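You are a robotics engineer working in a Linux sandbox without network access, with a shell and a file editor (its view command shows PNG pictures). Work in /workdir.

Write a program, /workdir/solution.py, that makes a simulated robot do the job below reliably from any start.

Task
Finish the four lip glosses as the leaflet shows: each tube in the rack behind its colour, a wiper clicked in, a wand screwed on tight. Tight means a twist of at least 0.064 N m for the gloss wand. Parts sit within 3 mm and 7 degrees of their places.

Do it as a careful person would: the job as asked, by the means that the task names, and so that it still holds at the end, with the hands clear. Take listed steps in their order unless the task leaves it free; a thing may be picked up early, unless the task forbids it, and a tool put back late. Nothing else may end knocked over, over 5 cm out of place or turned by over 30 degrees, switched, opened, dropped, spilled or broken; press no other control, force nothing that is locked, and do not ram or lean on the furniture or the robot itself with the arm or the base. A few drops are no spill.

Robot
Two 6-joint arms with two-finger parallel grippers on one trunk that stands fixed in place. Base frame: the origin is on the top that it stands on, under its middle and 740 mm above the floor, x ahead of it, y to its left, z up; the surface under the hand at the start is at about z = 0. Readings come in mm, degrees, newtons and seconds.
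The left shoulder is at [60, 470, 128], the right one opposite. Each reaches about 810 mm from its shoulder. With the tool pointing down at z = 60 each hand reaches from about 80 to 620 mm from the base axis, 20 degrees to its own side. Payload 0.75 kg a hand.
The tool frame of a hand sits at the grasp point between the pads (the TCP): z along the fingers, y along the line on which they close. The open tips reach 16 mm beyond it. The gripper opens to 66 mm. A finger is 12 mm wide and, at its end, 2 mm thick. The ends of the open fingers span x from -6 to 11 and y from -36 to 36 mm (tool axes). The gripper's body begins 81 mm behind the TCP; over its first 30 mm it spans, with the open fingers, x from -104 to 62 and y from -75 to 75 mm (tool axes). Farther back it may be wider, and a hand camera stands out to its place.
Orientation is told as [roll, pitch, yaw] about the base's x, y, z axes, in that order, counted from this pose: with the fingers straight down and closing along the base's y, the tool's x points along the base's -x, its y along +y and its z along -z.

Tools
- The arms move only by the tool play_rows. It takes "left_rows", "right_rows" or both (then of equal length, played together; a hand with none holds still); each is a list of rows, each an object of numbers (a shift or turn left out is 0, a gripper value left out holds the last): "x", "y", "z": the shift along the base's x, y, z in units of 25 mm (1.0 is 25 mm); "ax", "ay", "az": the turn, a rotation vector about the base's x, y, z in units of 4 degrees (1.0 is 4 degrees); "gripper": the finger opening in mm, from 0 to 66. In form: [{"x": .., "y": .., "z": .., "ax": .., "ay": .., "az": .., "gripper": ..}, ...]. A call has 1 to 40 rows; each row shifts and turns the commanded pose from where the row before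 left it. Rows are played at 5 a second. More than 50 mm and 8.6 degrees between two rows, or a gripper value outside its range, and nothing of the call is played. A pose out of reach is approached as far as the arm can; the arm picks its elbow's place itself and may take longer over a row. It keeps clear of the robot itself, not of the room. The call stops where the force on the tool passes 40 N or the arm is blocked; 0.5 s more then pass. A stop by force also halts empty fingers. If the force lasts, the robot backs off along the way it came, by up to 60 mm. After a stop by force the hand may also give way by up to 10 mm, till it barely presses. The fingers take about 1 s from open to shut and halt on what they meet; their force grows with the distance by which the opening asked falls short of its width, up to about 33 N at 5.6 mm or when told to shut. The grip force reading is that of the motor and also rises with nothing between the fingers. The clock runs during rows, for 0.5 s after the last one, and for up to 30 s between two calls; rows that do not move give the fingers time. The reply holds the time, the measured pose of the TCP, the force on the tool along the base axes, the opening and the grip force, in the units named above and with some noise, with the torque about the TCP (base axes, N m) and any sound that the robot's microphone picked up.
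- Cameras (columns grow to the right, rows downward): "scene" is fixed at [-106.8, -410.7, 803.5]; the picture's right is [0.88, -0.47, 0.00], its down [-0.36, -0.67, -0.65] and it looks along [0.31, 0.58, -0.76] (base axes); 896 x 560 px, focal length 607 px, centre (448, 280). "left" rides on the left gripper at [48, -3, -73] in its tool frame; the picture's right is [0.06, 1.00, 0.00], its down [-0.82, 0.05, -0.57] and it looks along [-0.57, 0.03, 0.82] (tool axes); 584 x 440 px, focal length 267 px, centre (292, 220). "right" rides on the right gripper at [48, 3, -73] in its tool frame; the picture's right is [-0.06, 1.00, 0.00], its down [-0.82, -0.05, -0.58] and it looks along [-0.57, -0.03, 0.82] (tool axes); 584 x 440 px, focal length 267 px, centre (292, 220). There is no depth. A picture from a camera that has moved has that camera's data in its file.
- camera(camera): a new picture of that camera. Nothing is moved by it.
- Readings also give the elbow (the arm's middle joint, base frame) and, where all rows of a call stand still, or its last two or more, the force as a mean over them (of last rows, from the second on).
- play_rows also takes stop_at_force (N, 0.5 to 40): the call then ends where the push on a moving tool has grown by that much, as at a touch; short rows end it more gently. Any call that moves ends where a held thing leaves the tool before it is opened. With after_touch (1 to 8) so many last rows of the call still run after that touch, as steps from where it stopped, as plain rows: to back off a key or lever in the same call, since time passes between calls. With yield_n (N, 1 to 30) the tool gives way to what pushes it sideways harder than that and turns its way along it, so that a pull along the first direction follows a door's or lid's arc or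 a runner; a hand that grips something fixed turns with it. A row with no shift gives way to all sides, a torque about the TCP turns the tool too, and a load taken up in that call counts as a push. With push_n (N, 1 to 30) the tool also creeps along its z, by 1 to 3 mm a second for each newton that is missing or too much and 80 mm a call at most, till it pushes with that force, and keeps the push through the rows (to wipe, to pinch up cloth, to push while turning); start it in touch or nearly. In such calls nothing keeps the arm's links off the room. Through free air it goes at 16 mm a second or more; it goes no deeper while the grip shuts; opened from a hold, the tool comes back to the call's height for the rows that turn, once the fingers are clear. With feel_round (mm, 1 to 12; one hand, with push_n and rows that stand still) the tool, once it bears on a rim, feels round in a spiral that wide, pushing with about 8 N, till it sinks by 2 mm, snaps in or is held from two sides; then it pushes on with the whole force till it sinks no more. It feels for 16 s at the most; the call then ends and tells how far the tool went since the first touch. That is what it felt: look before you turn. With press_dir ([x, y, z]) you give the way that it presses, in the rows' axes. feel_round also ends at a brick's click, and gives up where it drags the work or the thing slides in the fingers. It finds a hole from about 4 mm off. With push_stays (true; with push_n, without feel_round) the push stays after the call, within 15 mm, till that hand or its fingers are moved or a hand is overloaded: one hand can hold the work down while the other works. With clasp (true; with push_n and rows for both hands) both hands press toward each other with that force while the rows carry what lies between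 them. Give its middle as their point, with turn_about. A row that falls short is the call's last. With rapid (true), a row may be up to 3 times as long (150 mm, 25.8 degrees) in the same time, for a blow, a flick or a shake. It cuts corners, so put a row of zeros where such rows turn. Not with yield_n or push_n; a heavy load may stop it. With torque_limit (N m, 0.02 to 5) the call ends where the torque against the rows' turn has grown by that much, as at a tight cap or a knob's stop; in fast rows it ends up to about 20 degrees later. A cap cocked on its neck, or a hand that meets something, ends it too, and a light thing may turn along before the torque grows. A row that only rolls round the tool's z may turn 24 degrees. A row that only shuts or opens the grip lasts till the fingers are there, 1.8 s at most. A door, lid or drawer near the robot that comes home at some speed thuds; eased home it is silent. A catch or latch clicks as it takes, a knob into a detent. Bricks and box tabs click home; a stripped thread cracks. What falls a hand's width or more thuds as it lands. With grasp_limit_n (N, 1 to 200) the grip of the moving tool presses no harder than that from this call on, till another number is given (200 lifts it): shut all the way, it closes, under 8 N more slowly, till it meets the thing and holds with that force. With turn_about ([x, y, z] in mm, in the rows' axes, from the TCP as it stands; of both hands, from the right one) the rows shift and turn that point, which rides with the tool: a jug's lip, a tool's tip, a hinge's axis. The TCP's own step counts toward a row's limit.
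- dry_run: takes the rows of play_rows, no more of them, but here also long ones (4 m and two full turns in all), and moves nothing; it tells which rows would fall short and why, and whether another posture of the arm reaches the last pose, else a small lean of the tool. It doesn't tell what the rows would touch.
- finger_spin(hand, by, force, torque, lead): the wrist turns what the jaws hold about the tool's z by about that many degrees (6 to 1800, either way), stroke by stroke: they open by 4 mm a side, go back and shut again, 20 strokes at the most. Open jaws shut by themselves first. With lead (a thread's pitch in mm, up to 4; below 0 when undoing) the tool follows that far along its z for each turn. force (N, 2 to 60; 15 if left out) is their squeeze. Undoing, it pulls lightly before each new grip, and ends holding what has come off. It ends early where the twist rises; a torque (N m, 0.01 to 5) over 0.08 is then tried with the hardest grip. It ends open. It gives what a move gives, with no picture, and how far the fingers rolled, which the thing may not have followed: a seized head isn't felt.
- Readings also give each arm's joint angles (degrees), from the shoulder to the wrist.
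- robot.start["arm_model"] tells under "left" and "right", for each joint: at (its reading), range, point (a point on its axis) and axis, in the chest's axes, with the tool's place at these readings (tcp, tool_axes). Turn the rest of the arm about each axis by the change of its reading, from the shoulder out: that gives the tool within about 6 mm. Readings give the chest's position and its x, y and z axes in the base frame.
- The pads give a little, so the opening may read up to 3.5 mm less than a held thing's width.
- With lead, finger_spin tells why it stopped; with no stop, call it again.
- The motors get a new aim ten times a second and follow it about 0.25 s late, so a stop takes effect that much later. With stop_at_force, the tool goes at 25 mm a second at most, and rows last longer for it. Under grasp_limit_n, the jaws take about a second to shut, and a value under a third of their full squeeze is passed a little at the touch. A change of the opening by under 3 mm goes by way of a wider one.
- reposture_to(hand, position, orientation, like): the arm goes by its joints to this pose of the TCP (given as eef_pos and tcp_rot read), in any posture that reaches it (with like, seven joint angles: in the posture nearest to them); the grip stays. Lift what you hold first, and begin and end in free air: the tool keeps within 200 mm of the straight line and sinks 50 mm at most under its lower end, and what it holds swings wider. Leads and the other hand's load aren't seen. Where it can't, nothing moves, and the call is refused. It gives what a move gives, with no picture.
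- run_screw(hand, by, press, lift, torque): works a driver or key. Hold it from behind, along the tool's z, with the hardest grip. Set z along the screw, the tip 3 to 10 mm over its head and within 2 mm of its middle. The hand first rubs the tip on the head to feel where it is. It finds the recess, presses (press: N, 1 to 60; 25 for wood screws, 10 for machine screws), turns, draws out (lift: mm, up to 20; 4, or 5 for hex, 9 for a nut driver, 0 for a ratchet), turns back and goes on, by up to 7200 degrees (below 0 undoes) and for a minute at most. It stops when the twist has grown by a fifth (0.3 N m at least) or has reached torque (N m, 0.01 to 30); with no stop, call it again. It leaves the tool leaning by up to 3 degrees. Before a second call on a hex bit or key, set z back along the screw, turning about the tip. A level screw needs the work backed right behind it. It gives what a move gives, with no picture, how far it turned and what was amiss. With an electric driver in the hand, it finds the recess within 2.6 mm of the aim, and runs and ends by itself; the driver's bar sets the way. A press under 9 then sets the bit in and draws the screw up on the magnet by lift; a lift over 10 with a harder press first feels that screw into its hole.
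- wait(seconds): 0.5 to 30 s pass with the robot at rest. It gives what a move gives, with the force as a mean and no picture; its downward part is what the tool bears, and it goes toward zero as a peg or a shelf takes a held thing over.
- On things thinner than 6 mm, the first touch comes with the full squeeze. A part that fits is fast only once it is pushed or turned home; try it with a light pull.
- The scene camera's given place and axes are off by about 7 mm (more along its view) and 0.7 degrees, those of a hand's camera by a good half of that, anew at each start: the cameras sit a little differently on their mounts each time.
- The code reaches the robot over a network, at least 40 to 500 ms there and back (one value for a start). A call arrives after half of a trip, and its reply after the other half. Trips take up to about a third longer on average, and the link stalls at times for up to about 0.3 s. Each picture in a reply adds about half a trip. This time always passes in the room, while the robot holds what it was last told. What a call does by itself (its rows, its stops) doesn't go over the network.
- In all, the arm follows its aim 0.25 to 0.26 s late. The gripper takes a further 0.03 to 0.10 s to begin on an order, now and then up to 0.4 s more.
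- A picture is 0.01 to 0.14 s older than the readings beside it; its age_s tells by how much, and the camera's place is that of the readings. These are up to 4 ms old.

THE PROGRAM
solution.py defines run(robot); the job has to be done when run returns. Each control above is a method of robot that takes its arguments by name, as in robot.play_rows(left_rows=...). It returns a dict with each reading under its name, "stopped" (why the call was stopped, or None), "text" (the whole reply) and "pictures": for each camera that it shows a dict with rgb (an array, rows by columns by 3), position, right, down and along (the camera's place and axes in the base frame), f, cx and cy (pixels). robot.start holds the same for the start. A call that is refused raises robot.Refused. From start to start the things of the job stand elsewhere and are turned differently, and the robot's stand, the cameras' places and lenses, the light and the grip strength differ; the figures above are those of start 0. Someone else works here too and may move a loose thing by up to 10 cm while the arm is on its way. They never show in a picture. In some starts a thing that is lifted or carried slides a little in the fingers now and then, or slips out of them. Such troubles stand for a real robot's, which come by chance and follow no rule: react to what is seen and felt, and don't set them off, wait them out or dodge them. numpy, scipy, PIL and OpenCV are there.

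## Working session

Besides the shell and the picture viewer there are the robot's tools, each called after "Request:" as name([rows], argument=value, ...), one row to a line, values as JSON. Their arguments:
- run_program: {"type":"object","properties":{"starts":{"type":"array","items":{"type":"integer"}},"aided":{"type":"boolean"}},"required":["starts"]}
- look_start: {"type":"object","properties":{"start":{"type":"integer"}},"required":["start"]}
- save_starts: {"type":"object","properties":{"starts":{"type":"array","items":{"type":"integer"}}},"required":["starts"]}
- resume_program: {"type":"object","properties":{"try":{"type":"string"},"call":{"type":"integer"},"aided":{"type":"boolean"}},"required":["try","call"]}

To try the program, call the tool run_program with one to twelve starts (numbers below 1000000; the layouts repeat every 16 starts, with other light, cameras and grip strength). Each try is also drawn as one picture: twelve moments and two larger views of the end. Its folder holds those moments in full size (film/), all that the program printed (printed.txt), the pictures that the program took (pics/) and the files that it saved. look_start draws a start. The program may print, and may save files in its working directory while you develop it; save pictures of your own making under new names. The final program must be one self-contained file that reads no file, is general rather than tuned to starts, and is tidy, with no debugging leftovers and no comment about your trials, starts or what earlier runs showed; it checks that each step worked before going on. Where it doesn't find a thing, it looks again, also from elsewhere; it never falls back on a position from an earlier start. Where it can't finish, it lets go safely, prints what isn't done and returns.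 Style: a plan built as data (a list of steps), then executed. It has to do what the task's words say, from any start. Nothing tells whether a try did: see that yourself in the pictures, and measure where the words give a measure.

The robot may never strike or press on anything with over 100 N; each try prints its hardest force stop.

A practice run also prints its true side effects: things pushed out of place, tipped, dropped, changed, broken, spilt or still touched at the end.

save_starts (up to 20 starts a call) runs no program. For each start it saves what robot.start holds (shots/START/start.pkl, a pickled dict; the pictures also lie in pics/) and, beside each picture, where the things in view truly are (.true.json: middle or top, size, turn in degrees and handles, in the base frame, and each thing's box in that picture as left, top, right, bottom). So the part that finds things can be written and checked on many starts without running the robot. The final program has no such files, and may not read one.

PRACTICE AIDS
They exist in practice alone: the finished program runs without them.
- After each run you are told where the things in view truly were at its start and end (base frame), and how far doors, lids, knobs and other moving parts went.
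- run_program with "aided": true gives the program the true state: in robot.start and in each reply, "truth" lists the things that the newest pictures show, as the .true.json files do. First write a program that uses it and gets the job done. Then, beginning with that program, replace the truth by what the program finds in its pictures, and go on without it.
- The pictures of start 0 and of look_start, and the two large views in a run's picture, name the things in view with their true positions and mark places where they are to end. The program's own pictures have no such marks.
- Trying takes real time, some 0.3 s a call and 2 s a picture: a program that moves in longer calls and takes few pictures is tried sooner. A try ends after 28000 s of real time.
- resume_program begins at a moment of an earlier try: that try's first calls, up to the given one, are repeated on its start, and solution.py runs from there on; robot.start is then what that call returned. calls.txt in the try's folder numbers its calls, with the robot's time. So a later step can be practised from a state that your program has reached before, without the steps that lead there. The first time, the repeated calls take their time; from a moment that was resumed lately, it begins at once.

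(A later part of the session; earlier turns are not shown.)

```bash
cd /workdir; cat dev/build.py dev/rec.py dev/e1.py dev/lay.py; cat dev/geo.py
```

```text
import glob,sys
def source():
    return '\n\n'.join(open(f).read() for f in sorted(glob.glob('/workdir/src/*.py')))
if __name__=='__main__':
    s=source(); open('/workdir/dev/gloss.py','w').write(s)
    if len(sys.argv)>1:
        t='' if sys.argv[1]=='final' else '\n\n'+open('/workdir/dev/rec.py').read()+'\n\n'+open(sys.argv[1]).read()
        open('/workdir/solution.py','w').write(s+t)
    compile(s,'gloss','exec'); print(len(s.split('\n')),'lines')
import pickle as _pk, time as _tm, traceback as _tb
np.set_printoptions(precision=2,suppress=True,linewidth=190)
class Rec:
    def __init__(s,robot):
        s._r=robot; s.start=robot.start; s.Refused=robot.Refused; s.log=[]; s.notes=[]; s.truth=robot.start.get('truth'); s.t0=_tm.time(); s.time=0
        s.start=dict(robot.start); s.start.pop('truth',None)
    def __getattr__(s,name):
        def f(**k):
            r=getattr(s._r,name)(**k); d=dict(r)
            if 'time_s' in d: s.time=d['time_s']
            if d.get('truth'): s.truth=d['truth']
            if d.get('pictures'):
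                d['pictures']={c:{**p,'rgb':cv2.imencode('.png',np.ascontiguousarray(p['rgb']),[cv2.IMWRITE_PNG_COMPRESSION,1])[1]} for c,p in d['pictures'].items()}
            s.log.append((name,k,d)); r=dict(r); r.pop('truth',None); return r
        return f
    def note(s,*a): s.notes.append((len(s.log),)+a)
    def save(s):
        _pk.dump(dict(start=s._r.start,log=s.log,notes=s.notes),open('rec.pkl','wb')); print('real %.0f cpu %.0f robot %.0f calls %d'%(_tm.time()-s.t0,_tm.process_time(),s.time,len(s.log)))
def run(robot):
    r=Rec(robot); rng=np.random.default_rng(2)
    play0=Arm.play
    def play(self,path,width=None,**o):
        q0,l0=self.q,self.lead; out=play0(self,path,width,**o)
        r.note('play',self.name,q0,l0,np.array(path),self.q,self.lead); return out
    Arm.play=play
    try:
        A={h:Arm(r,h) for h in('left','right')}
        for a in A.values(): a.go(Pose([250,a.side*420,280],hand_axes(0)))
        for a in A.values():
            for i in range(5):
                while True:
                    g=Pose([rng.uniform(180,380),a.side*rng.uniform(-80,350),150],hand_axes(-a.side*rng.uniform(-20,100),rng.choice([0,0,20])))
                    if a.joints_for(g) is not None: break
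                a.go(g.shifted([0,0,30])); n=len(r.log); pt=(0,0,30)
                print(a.name,g.place,'go',a.miss(g.shifted([0,0,30]),pt))
                for dz in(12,3):
                    n=len(r.log); e=a.settle(g.shifted([0,0,dz]),pt); print('   settle',len(r.log)-n,'%.1f'%e,a.miss(g.shifted([0,0,dz]),pt))
                g=g.shifted([0,0,-3]); a.play(np.linspace(a.q,a.joints_for(g,a.q),5)[1:]); print('   push         ',a.miss(g,pt))
            a.go(Pose([250,a.side*420,280],hand_axes(0)))
    except Exception: _tb.print_exc()
    finally:
        r.save()
from geo import *
import json,glob
def truth(k):
    T={}
    for f in glob.glob(f'../shots/{k}/pics/*.true.json')+glob.glob(f'../shots/{k}/*.true.json'):
        d=json.load(open(f)); d=d if isinstance(d,list) else d.get('things',d)
        for t in d: T[t['name'],tuple(t['centre'])]=t
    return list(T.values())
if __name__=='__main__':
  ims=[]
  for k in range(16):
    im=np.full((330,480,3),255,'u1'); S=.42
    px=lambda p:(int(270-p[1]*S),int(320-p[0]*S))
    for t in truth(k):
        c=np.array(t['centre']);R=Rz(t.get('yaw',0));s=np.array(t['size'])/2
        P=[px(c+R@[a*s[0],b*s[1],0]) for a,b in((1,1),(1,-1),(-1,-1),(-1,1))]
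        col=(200,0,0) if 'wand' in t['name'] and 'tray' not in t['name'] else (0,0,200) if 'wiper' in t['name'] else (0,0,0)
        cv2.polylines(im,[np.array(P)],True,col,1)
        if 'rack' in t['name']: cv2.circle(im,px(c+R@[-78,-18,0]),3,(255,0,200),-1)
        if 'leaf' in t['name']: print(k,t['centre'],t['size'],t.get('yaw'),t.get('tilt'))
        if ('wand' in t['name'] and 'tray' not in t['name'] and abs(c[2]-52)>2) or ('wiper' in t['name'] and abs(c[2]-21)>1): print('     ',{a:b for a,b in t.items() if a!='box'})
    for y in(470,-470): cv2.circle(im,px((60,y)),int(590*S),(0,180,0),1)
    cv2.putText(im,str(k),(5,20),0,.7,(0,0,0),2); cv2.rectangle(im,(0,0),(479,329),(150,150,150))
    ims.append(im)
  sheet(ims,'/tmp/s.png',4)
import numpy as np, cv2, pickle
from scipy.spatial.transform import Rotation as Rot
from scipy.optimize import least_squares
from scipy.ndimage import map_coordinates
from lib0 import rpy, rv, log
from sheet import sheet, lab
np.set_printoptions(precision=2,suppress=True,linewidth=170)
def Rz(a): return rv([0,0,a])
class Cam:
    def __init__(s,p,C,f=267.1,cx=292,cy=220): s.p=np.array(p,float); s.C=np.array(C,float); s.f=f; s.c=np.array([cx,cy],float)-.5
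    @staticmethod
    def of(d):
        C=np.array([d['right'],d['down'],d['along']]).T
        u,_,v=np.linalg.svd(C); return Cam(d['position'],u@v,d['f'],d['cx'],d['cy'])
    def moved(s,x): return Cam(s.p+x[:3],rv(x[3:6])@s.C,s.f,*(s.c+.5))
    def proj(s,P):
        q=(np.asarray(P,float)-s.p)@s.C
        return q[...,:2]/q[...,2:]*s.f+s.c
    def ray(s,uv):
        uv=(np.asarray(uv,float)-s.c)/s.f
        return np.concatenate([uv,np.ones(uv.shape[:-1]+(1,))],-1)@s.C.T
    def hit(s,uv,z):
        d=s.ray(uv); return s.p+d*((z-s.p[2])/d[...,2:])
def seg(a,b,n=10,m=.12):
    a=np.array(a,float);b=np.array(b,float);t=np.linspace(m,1-m,n)[:,None]
    return a+(b-a)*t, np.tile((b-a)/np.linalg.norm(b-a),(n,1))
def circ(c,r,n=24,a0=0,a1=360):
    a=np.radians(np.linspace(a0,a1,n,endpoint=False)); z=0*a
    return np.array(c,float)+r*np.c_[np.cos(a),np.sin(a),z], np.c_[-np.sin(a),np.cos(a),z]
def rect(c,w,h,n=8,m=None,mm=.12):
    x,y,z=c; P=[(x-w/2,y-h/2,z),(x+w/2,y-h/2,z),(x+w/2,y+h/2,z),(x-w/2,y+h/2,z)]
    return cat([seg(P[i],P[(i+1)%4],n if i%2==0 or m is None else m,mm) for i in range(4)])
def cat(L): return np.vstack([l[0] for l in L]),np.vstack([l[1] for l in L])
def edges(im,cam,P,T,w,mask=None,thr=4):
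    uv=cam.proj(P); t=cam.proj(P+.1*T)-uv; t/=np.linalg.norm(t,axis=1,keepdims=True)+1e-12; n=np.c_[t[:,1],-t[:,0]]
    s=np.arange(-w-1,w+1.01,.5)
    pr=0
    for k in(-1,0,1):
        q=uv[:,None]+n[:,None]*s[None,:,None]+k*t[:,None]
        pr=pr+cv2.remap(im,q[...,0].astype('f4'),q[...,1].astype('f4'),cv2.INTER_LINEAR,borderMode=cv2.BORDER_REPLICATE)/3
    g=np.linalg.norm(pr[:,2:]-pr[:,:-2],axis=2); s=s[1:-1]
    g=cv2.GaussianBlur(g,(5,1),1.0); gw=g*np.exp(-(s/(1.2*w))**2)*(g>=np.roll(g,1,1))*(g>=np.roll(g,-1,1)); gw[:,[0,-1]]=0
    i=np.clip(gw.argmax(1),1,len(s)-2); r=np.arange(len(i))
    a,b,c=g[r,i-1],g[r,i],g[r,i+1]
    off=s[i]+.25*np.clip((a-c)/np.minimum(a-2*b+c,-1e-6),-2,2)
    e=uv+n*off[:,None]
    ok=(b>thr)&(b>=a)&(b>=c)&(uv[:,0]>3)&(uv[:,1]>3)&(uv[:,0]<im.shape[1]-4)&(uv[:,1]<im.shape[0]-4)
    if mask is not None:
        ok&=~mask[np.clip(uv[:,1].astype(int),0,im.shape[0]-1),np.clip(uv[:,0].astype(int),0,im.shape[1]-1)]
    return e,n,ok
def fingers(rgb):
    g=cv2.GaussianBlur(rgb.max(2),(0,0),1)<62
    n,l=cv2.connectedComponents(g.astype('u1'))
    ids=set(l[-1,:])-{0}
    return cv2.dilate(np.isin(l,list(ids)).astype('u1'),np.ones((7,7)))>0
def draw(rgb,cam,P,k=2,col=(0,255,0),im=None):
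    if im is None: im=cv2.resize(rgb,None,fx=k,fy=k,interpolation=cv2.INTER_CUBIC)
    for u in cam.proj(P):
        if np.all(np.abs(u)<2000): cv2.circle(im,tuple(((u+.5)*k-.5).round().astype(int).tolist()),1,col,-1)
    return im
def thing(s,name,near=None):
    L=[t for t in s['truth'] if name in t['name']]
    if near is not None: L.sort(key=lambda t:np.linalg.norm(np.array(t['centre'])-near))
    return L[0]
def load(r): return pickle.load(open(r+'/shots.pkl','rb'))['shots']
```

View /workdir/start0/pics/000_scene.png

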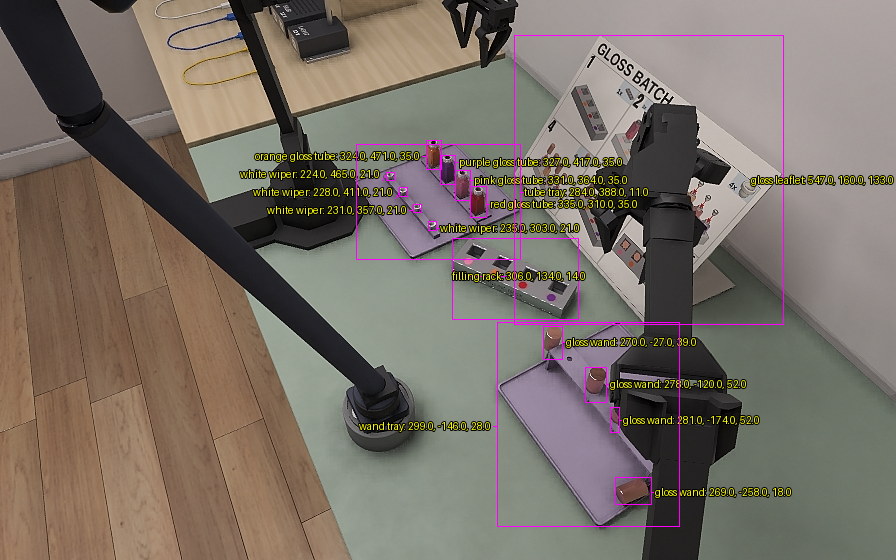

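```bash
cd /workdir/dev; python lay.py; cat sheet.py crop.py; cat t3.py; cat rack0.py; ls ../runs/004_start0 ../runs/004_start0/pics | head -60
```

```text
      {'name': 'gloss wand', 'centre': [270.0, -27.0, 39.0], 'size': [23.0, 23.0, 78.0], 'yaw': 114.0, 'tilt': 3, 'foot_top_z': [-1.0, 79.0]}
      {'name': 'gloss wand', 'centre': [269.0, -258.0, 18.0], 'size': [23.0, 23.0, 78.0], 'yaw': -99.0, 'tilt': 92, 'foot_top_z': [0.0, 35.0]}
0 [547.0, 160.0, 133.0] [420.0, 193.0, 265.0] -91.0 0
      {'name': 'white wiper', 'centre': [193.0, 414.0, 11.0], 'size': [14.0, 14.0, 12.0], 'yaw': -6.0, 'tilt': 72, 'foot_top_z': [3.0, 20.0]}
      {'name': 'gloss wand', 'centre': [159.0, -29.0, 12.0], 'size': [23.0, 23.0, 78.0], 'yaw': -86.0, 'tilt': 90, 'foot_top_z': [-4.0, 27.0]}
      {'name': 'white wiper', 'centre': [174.0, 253.0, 11.0], 'size': [14.0, 14.0, 12.0], 'yaw': -46.0, 'tilt': 0, 'foot_top_z': [5.0, 17.0]}
1 [522.0, 67.0, 133.0] [420.0, 193.0, 265.0] -89.0 0
2 [561.0, 13.0, 133.0] [420.0, 193.0, 265.0] -86.0 0
      {'name': 'gloss wand', 'centre': [322.0, -381.0, 12.0], 'size': [23.0, 23.0, 78.0], 'yaw': 92.0, 'tilt': 91, 'foot_top_z': [-2.0, 26.0]}
3 [559.0, 17.0, 133.0] [420.0, 193.0, 265.0] -90.0 0
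      {'name': 'gloss wand', 'centre': [294.0, -84.0, 17.0], 'size': [23.0, 23.0, 78.0], 'yaw': 121.0, 'tilt': 90, 'foot_top_z': [5.0, 28.0]}
4 [612.0, 117.0, 133.0] [420.0, 193.0, 265.0] -89.0 0
      {'name': 'gloss wand', 'centre': [336.0, -144.0, 12.0], 'size': [23.0, 23.0, 78.0], 'yaw': -8.0, 'tilt': 90, 'foot_top_z': [-1.0, 24.0]}
5 [600.0, -83.0, 133.0] [420.0, 193.0, 265.0] -92.0 0
      {'name': 'gloss wand', 'centre': [322.0, -303.0, 12.0], 'size': [23.0, 23.0, 78.0], 'yaw': 108.0, 'tilt': 91, 'foot_top_z': [-1.0, 25.0]}
6 [524.0, 97.0, 133.0] [420.0, 193.0, 265.0] -90.0 0
      {'name': 'white wiper', 'centre': [236.0, 410.0, 12.0], 'size': [14.0, 14.0, 12.0], 'yaw': 16.0, 'tilt': 78, 'foot_top_z': [0.0, 23.0]}
      {'name': 'gloss wand', 'centre': [255.0, -242.0, 17.0], 'size': [23.0, 23.0, 78.0], 'yaw': 88.0, 'tilt': 90, 'foot_top_z': [4.0, 29.0]}
7 [570.0, -86.0, 133.0] [420.0, 193.0, 265.0] -92.0 0
      {'name': 'white wiper', 'centre': [252.0, 296.0, 11.0], 'size': [14.0, 14.0, 12.0], 'yaw': 3.0, 'tilt': 0, 'foot_top_z': [5.0, 17.0]}
8 [557.0, 57.0, 133.0] [420.0, 193.0, 265.0] -94.0 0
      {'name': 'white wiper', 'centre': [218.0, 252.0, 11.0], 'size': [14.0, 14.0, 12.0], 'yaw': -114.0, 'tilt': 0, 'foot_top_z': [5.0, 17.0]}
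9 [548.0, -126.0, 133.0] [420.0, 193.0, 265.0] -90.0 0
      {'name': 'gloss wand', 'centre': [312.0, -84.0, 12.0], 'size': [23.0, 23.0, 78.0], 'yaw': -87.0, 'tilt': 91, 'foot_top_z': [-5.0, 28.0]}
10 [536.0, -100.0, 133.0] [420.0, 193.0, 265.0] -85.0 0
      {'name': 'white wiper', 'centre': [226.0, 360.0, 11.0], 'size': [14.0, 14.0, 12.0], 'yaw': -135.0, 'tilt': 0, 'foot_top_z': [5.0, 17.0]}
      {'name': 'gloss wand', 'centre': [223.0, -376.0, 12.0], 'size': [23.0, 23.0, 78.0], 'yaw': -77.0, 'tilt': 91, 'foot_top_z': [-3.0, 27.0]}
11 [562.0, 21.0, 133.0] [420.0, 193.0, 265.0] -89.0 0
      {'name': 'white wiper', 'centre': [233.0, 281.0, 12.0], 'size': [14.0, 14.0, 12.0], 'yaw': 19.0, 'tilt': 11, 'foot_top_z': [4.0, 19.0]}
12 [559.0, -73.0, 133.0] [420.0, 193.0, 265.0] -92.0 0
      {'name': 'gloss wand', 'centre': [296.0, -409.0, 12.0], 'size': [23.0, 23.0, 78.0], 'yaw': 70.0, 'tilt': 91, 'foot_top_z': [-5.0, 29.0]}
13 [535.0, 48.0, 133.0] [420.0, 193.0, 265.0] -89.0 0
      {'name': 'gloss wand', 'centre': [274.0, -369.0, 38.0], 'size': [23.0, 23.0, 78.0], 'yaw': 40.0, 'tilt': 11, 'foot_top_z': [-3.0, 80.0]}
14 [561.0, 9.0, 133.0] [420.0, 193.0, 265.0] -87.0 0
15 [564.0, -46.0, 133.0] [420.0, 193.0, 265.0] -93.0 0
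import pickle,sys,cv2,numpy as np
def sheet(ims,out,cols=3,scale=1):
    H=max(i.shape[0] for i in ims);W=max(i.shape[1] for i in ims)
    ims=[np.pad(i,((0,H-i.shape[0]),(0,W-i.shape[1]),(0,0))) for i in ims]
    while len(ims)%cols: ims.append(np.zeros_like(ims[0]))
    m=np.vstack([np.hstack(ims[i:i+cols]) for i in range(0,len(ims),cols)])
    if scale!=1: m=cv2.resize(m,None,fx=scale,fy=scale,interpolation=cv2.INTER_AREA if scale<1 else cv2.INTER_CUBIC)
    cv2.imwrite(out,m[:,:,::-1])
def lab(im,t):
    im=np.ascontiguousarray(im).copy(); cv2.putText(im,t,(4,im.shape[0]-8),0,.55,(255,255,0),1,cv2.LINE_AA); return im
if __name__=='__main__':
    S=pickle.load(open(sys.argv[1]+'/shots.pkl','rb'))['shots']
    idx=eval(sys.argv[2])
    sheet([lab(S[i]['rgb'],f"{i} {S[i]['tag']}") for i in idx],'/tmp/s.png',int(sys.argv[3]) if len(sys.argv)>3 else 3)
import pickle,sys,cv2,numpy as np
from sheet import sheet,lab
def crop(im,x,y,w,h,k):
    c=cv2.resize(im[max(y,0):y+h,max(x,0):x+w],None,fx=k,fy=k,interpolation=cv2.INTER_CUBIC)
    return c
if __name__=='__main__':
    S=pickle.load(open(sys.argv[1]+'/shots.pkl','rb'))['shots']
    L=eval(sys.argv[2])
    sheet([lab(crop(S[i]['rgb'],x,y,w,h,k),f"{i} {S[i]['tag']} @{x},{y} x{k}") for i,x,y,w,h,k in L],'/tmp/s.png',int(sys.argv[3]) if len(sys.argv)>3 else 3)
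# bundle with model variants; then triangulate finger outline
from geo import *
from kin import *
from rack0 import dots,PX
MOUNT={'left':(np.array([48,-2.87,-73.]),rv([-28.11,-26.48,83.59])),'right':(np.array([48,2.87,-73.]),rv([-26.86,-28.55,90.17]))}
def fkj(K,q):
    R=np.eye(3); t=np.zeros(3); P=[]
    for a,p,d in zip(K.ax,K.pt,q-K.q0):
        P.append(R@p+t); Q=rv(a*d); t=t+R@(p-Q@p); R=R@Q
    return R@K.tcp+t,R@K.R,np.array(P)
def lev(K,q):
    p,R,P=fkj(K,q); u=np.array([np.cos(np.radians(-q[0])),np.sin(np.radians(-q[0])),0])
    g=p-R[:,2]*110
    l=lambda a,b:(a-b)@u/400
    return np.array([.25*l(P[2],P[1])+.25*l(P[4],P[1])+.5*l(g,P[1]),.3*l(P[4],P[2])+.7*l(g,P[2]),l(g,P[4])*4])
res={}
for run in('005_start7','005_start3'):
  D=pickle.load(open('../runs/'+run+'/shots.pkl','rb'))
  for h in('left','right'):
    K=Kin(D['model'][h]); m,Rm=MOUNT[h]
    for src in('read','pic'):
      O=[]
      for s in D['shots']:
        if s['cam']!=h or not s['tag'].isdigit() or s['tag']=='30': continue
        c=Cam.of(s); t=thing(s,'rack') if any('rack' in x['name'] for x in s['truth']) else None
        if t is None: continue
        q0=np.array(s['read'][h+'_joint angles'])[J]
        if src=='read': q=K.ik(np.array(s['read'][h+'_eef_pos']),rpy(*s['read'][h+'_tcp_rot']),q0)
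        else: R=c.C@Rm.T; q=K.ik(c.p-R@m,R,q0)
        d=[x for x in dots(s['rgb'],c) if np.linalg.norm(x[2]-t['centre'])<140]
        if d: O.append((q,lev(K,q),np.array([[PX[x[0]],-18.2,27] for x in d]),np.array([x[1] for x in d]),t))
      t=O[0][4]
      def f(x):
        out=[]
        for q,l,P,uv,_ in O:
            dq=x[:6].copy(); dq[1]+=x[6]*l[0]; dq[2]+=x[7]*l[1]; dq[4]+=x[8]*l[2]
            p,R=K.fk(q+dq); c=Cam(p+R@(m+x[9:12]),R@rv(x[12:15])@Rm)
            out.append((c.proj(P@Rz(t['yaw']+x[17]).T+[t['centre'][0]+x[15],t['centre'][1]+x[16],0])-uv).ravel()/.3)
        return np.r_[np.hstack(out),x/np.r_[[3]*6,1,1,.3,4,4,4,.4,.4,.4,.5,.5,.4]]
      r=least_squares(f,np.zeros(18),loss='soft_l1')
      e=r.fun[:-18]*.3; cov=np.linalg.inv(r.jac.T@r.jac)
      print(run,h,src,len(O),'rms',np.sqrt(np.mean(np.minimum(e**2,1))).round(3),r.x); 
      if src=='read': print('      sd',np.sqrt(np.diag(cov)))
      res[run,h]=r.x
pickle.dump(res,open('/tmp/cal.pkl','wb'))
from geo import *
import itertools
PX=np.array([-78,-26,26,78.])
RM=cat([rect((0,0,27),207.4,61.5,24,8)]+[circ((x,-18.2,27),8,20) for x in PX]+[rect((x,8.8,27),26.9,26.9,6) for x in PX])
def dots(rgb,cam):
    f=cv2.GaussianBlur(rgb.astype('f4'),(0,0),.8)
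    w=(np.maximum(f[...,0],f[...,2])-f[...,1])/(f.max(2)+15)
    out=[]
    for c in cv2.findContours((w>.22).astype('u1'),cv2.RETR_LIST,cv2.CHAIN_APPROX_NONE)[0]:
        if len(c)<14: continue
        uv=c[:,0].astype(float)
        if cam.ray(uv)[:,2].max()>-.2: continue
        P=cam.hit(uv,27); m=P.mean(0); r=np.linalg.norm(P-m,axis=1)
        if 5.5<r.mean()<11 and r.std()<.16*r.mean():
            u=cam.proj(m); col=f[int(u[1]+.5),int(u[0]+.5)]
            h=cv2.cvtColor(col[None,None]/255,cv2.COLOR_RGB2HSV)[0,0]
            k=3 if 240<h[0]<315 else 1 if 10<h[0]<60 else 2 if h[1]>.6 else 0
            out.append((k,u,m))
    return out
def fitrack(s):
    t=thing(s,'rack'); R=Rz(t['yaw']); o=np.array(t['centre'])*[1,1,0]
    c=Cam.of(s); c=Cam(R.T@(c.p-o),R.T@c.C)
    D=[d for d in dots(s['rgb'],c) if np.linalg.norm(d[2][:2]-[PX[d[0]],-18])<55]
    if len(D)<2: return None
    K=np.array([[PX[d[0]],-18.2,27] for d in D]); uv=np.array([d[1] for d in D])
    x=least_squares(lambda x:np.r_[(c.moved(x).proj(K)-uv).ravel(),x[:3]/12,x[3:]/4],np.zeros(6),loss='soft_l1').x
    im=s['rgb'].astype('f4'); m=fingers(s['rgb'])
    for w in(9,7,5,4,3,2,2):
        e,n,ok=edges(im,c.moved(x),*RM,w,m,3)
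        r=least_squares(lambda x:((c.moved(x).proj(RM[0])-e)*n).sum(1)[ok],x,loss='cauchy',f_scale=max(.4,w/5)); x=r.x
    k=c.moved(x)
    return Cam(R@k.p+o,R@k.C),np.median(np.abs(r.fun)),(np.abs(r.fun)<.7).sum()
../runs/004_start0:
calls.txt
film
film.png
pics
printed.txt
shots.pkl
solution.py

../runs/004_start0/pics:
000_left.json
000_left.png
000_right.json
000_right.png
000_scene.json
000_scene.png
003_left.json
003_left.png
006_left.json
006_left.png
008_left.json
008_left.png
010_left.json
010_left.png
013_left.json
013_left.png
016_left.json
016_left.png
019_left.json
019_left.png
021_left.json
021_left.png
025_left.json
025_left.png
027_left.json
027_left.png
029_left.json
029_left.png
032_left.json
032_left.png
034_left.json
034_left.png
037_left.json
037_left.png
039_left.json
039_left.png
043_left.json
043_left.png
046_right.json
046_right.png
049_right.json
049_right.png
051_right.json
051_right.png
055_right.json
055_right.png
057_right.json
057_right.png
```

View /tmp/s.png

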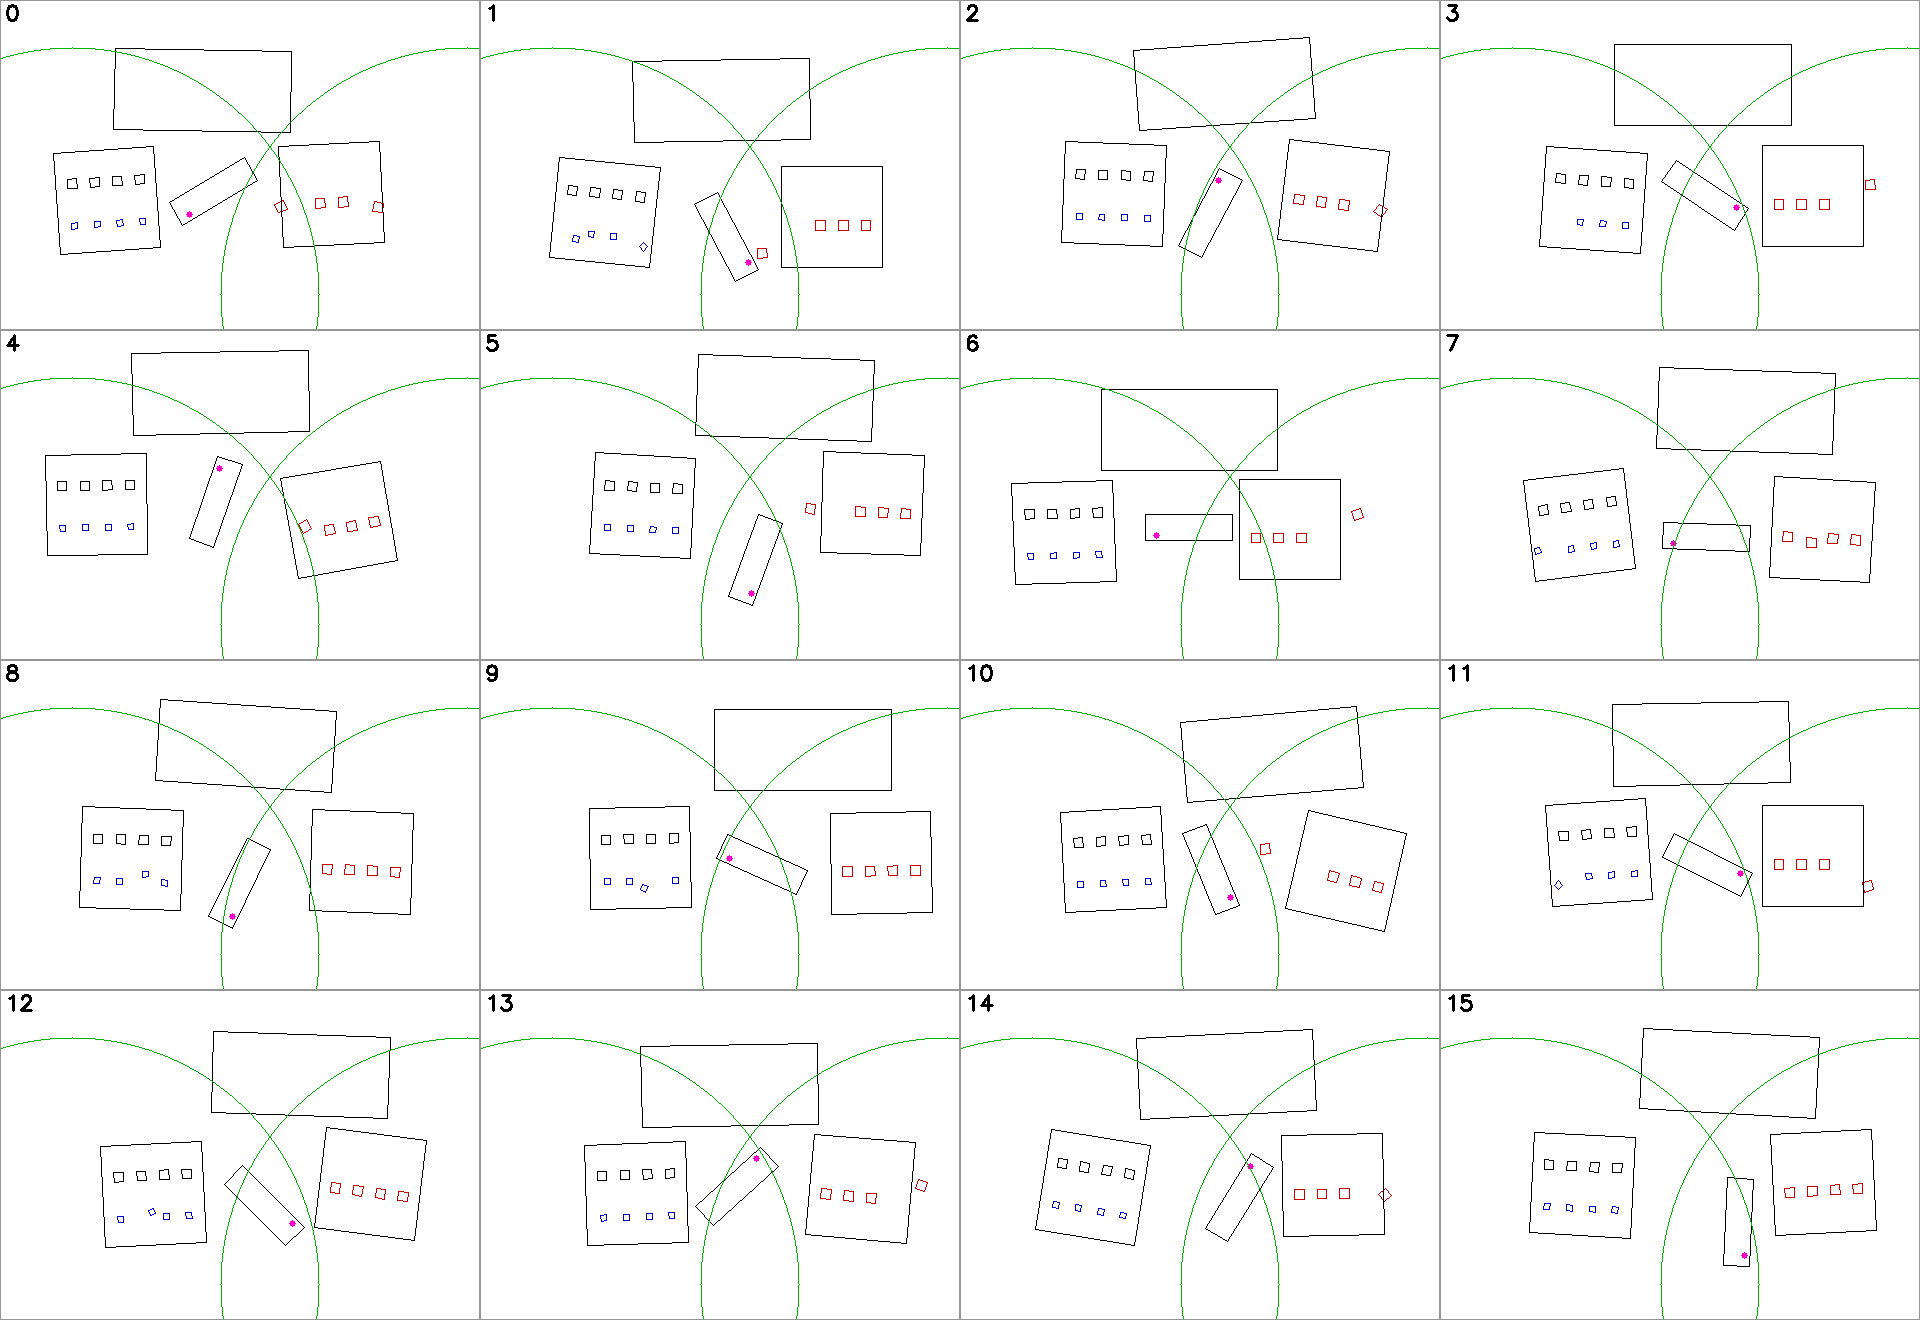

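```bash
cd /workdir/dev; python sheet.py ../runs/004_start0 "range(0,12)" 3; cp /tmp/s.png /tmp/a.png;  python sheet.py ../runs/004_start0 "range(12,21)" 3
```

```text
(no output)
```

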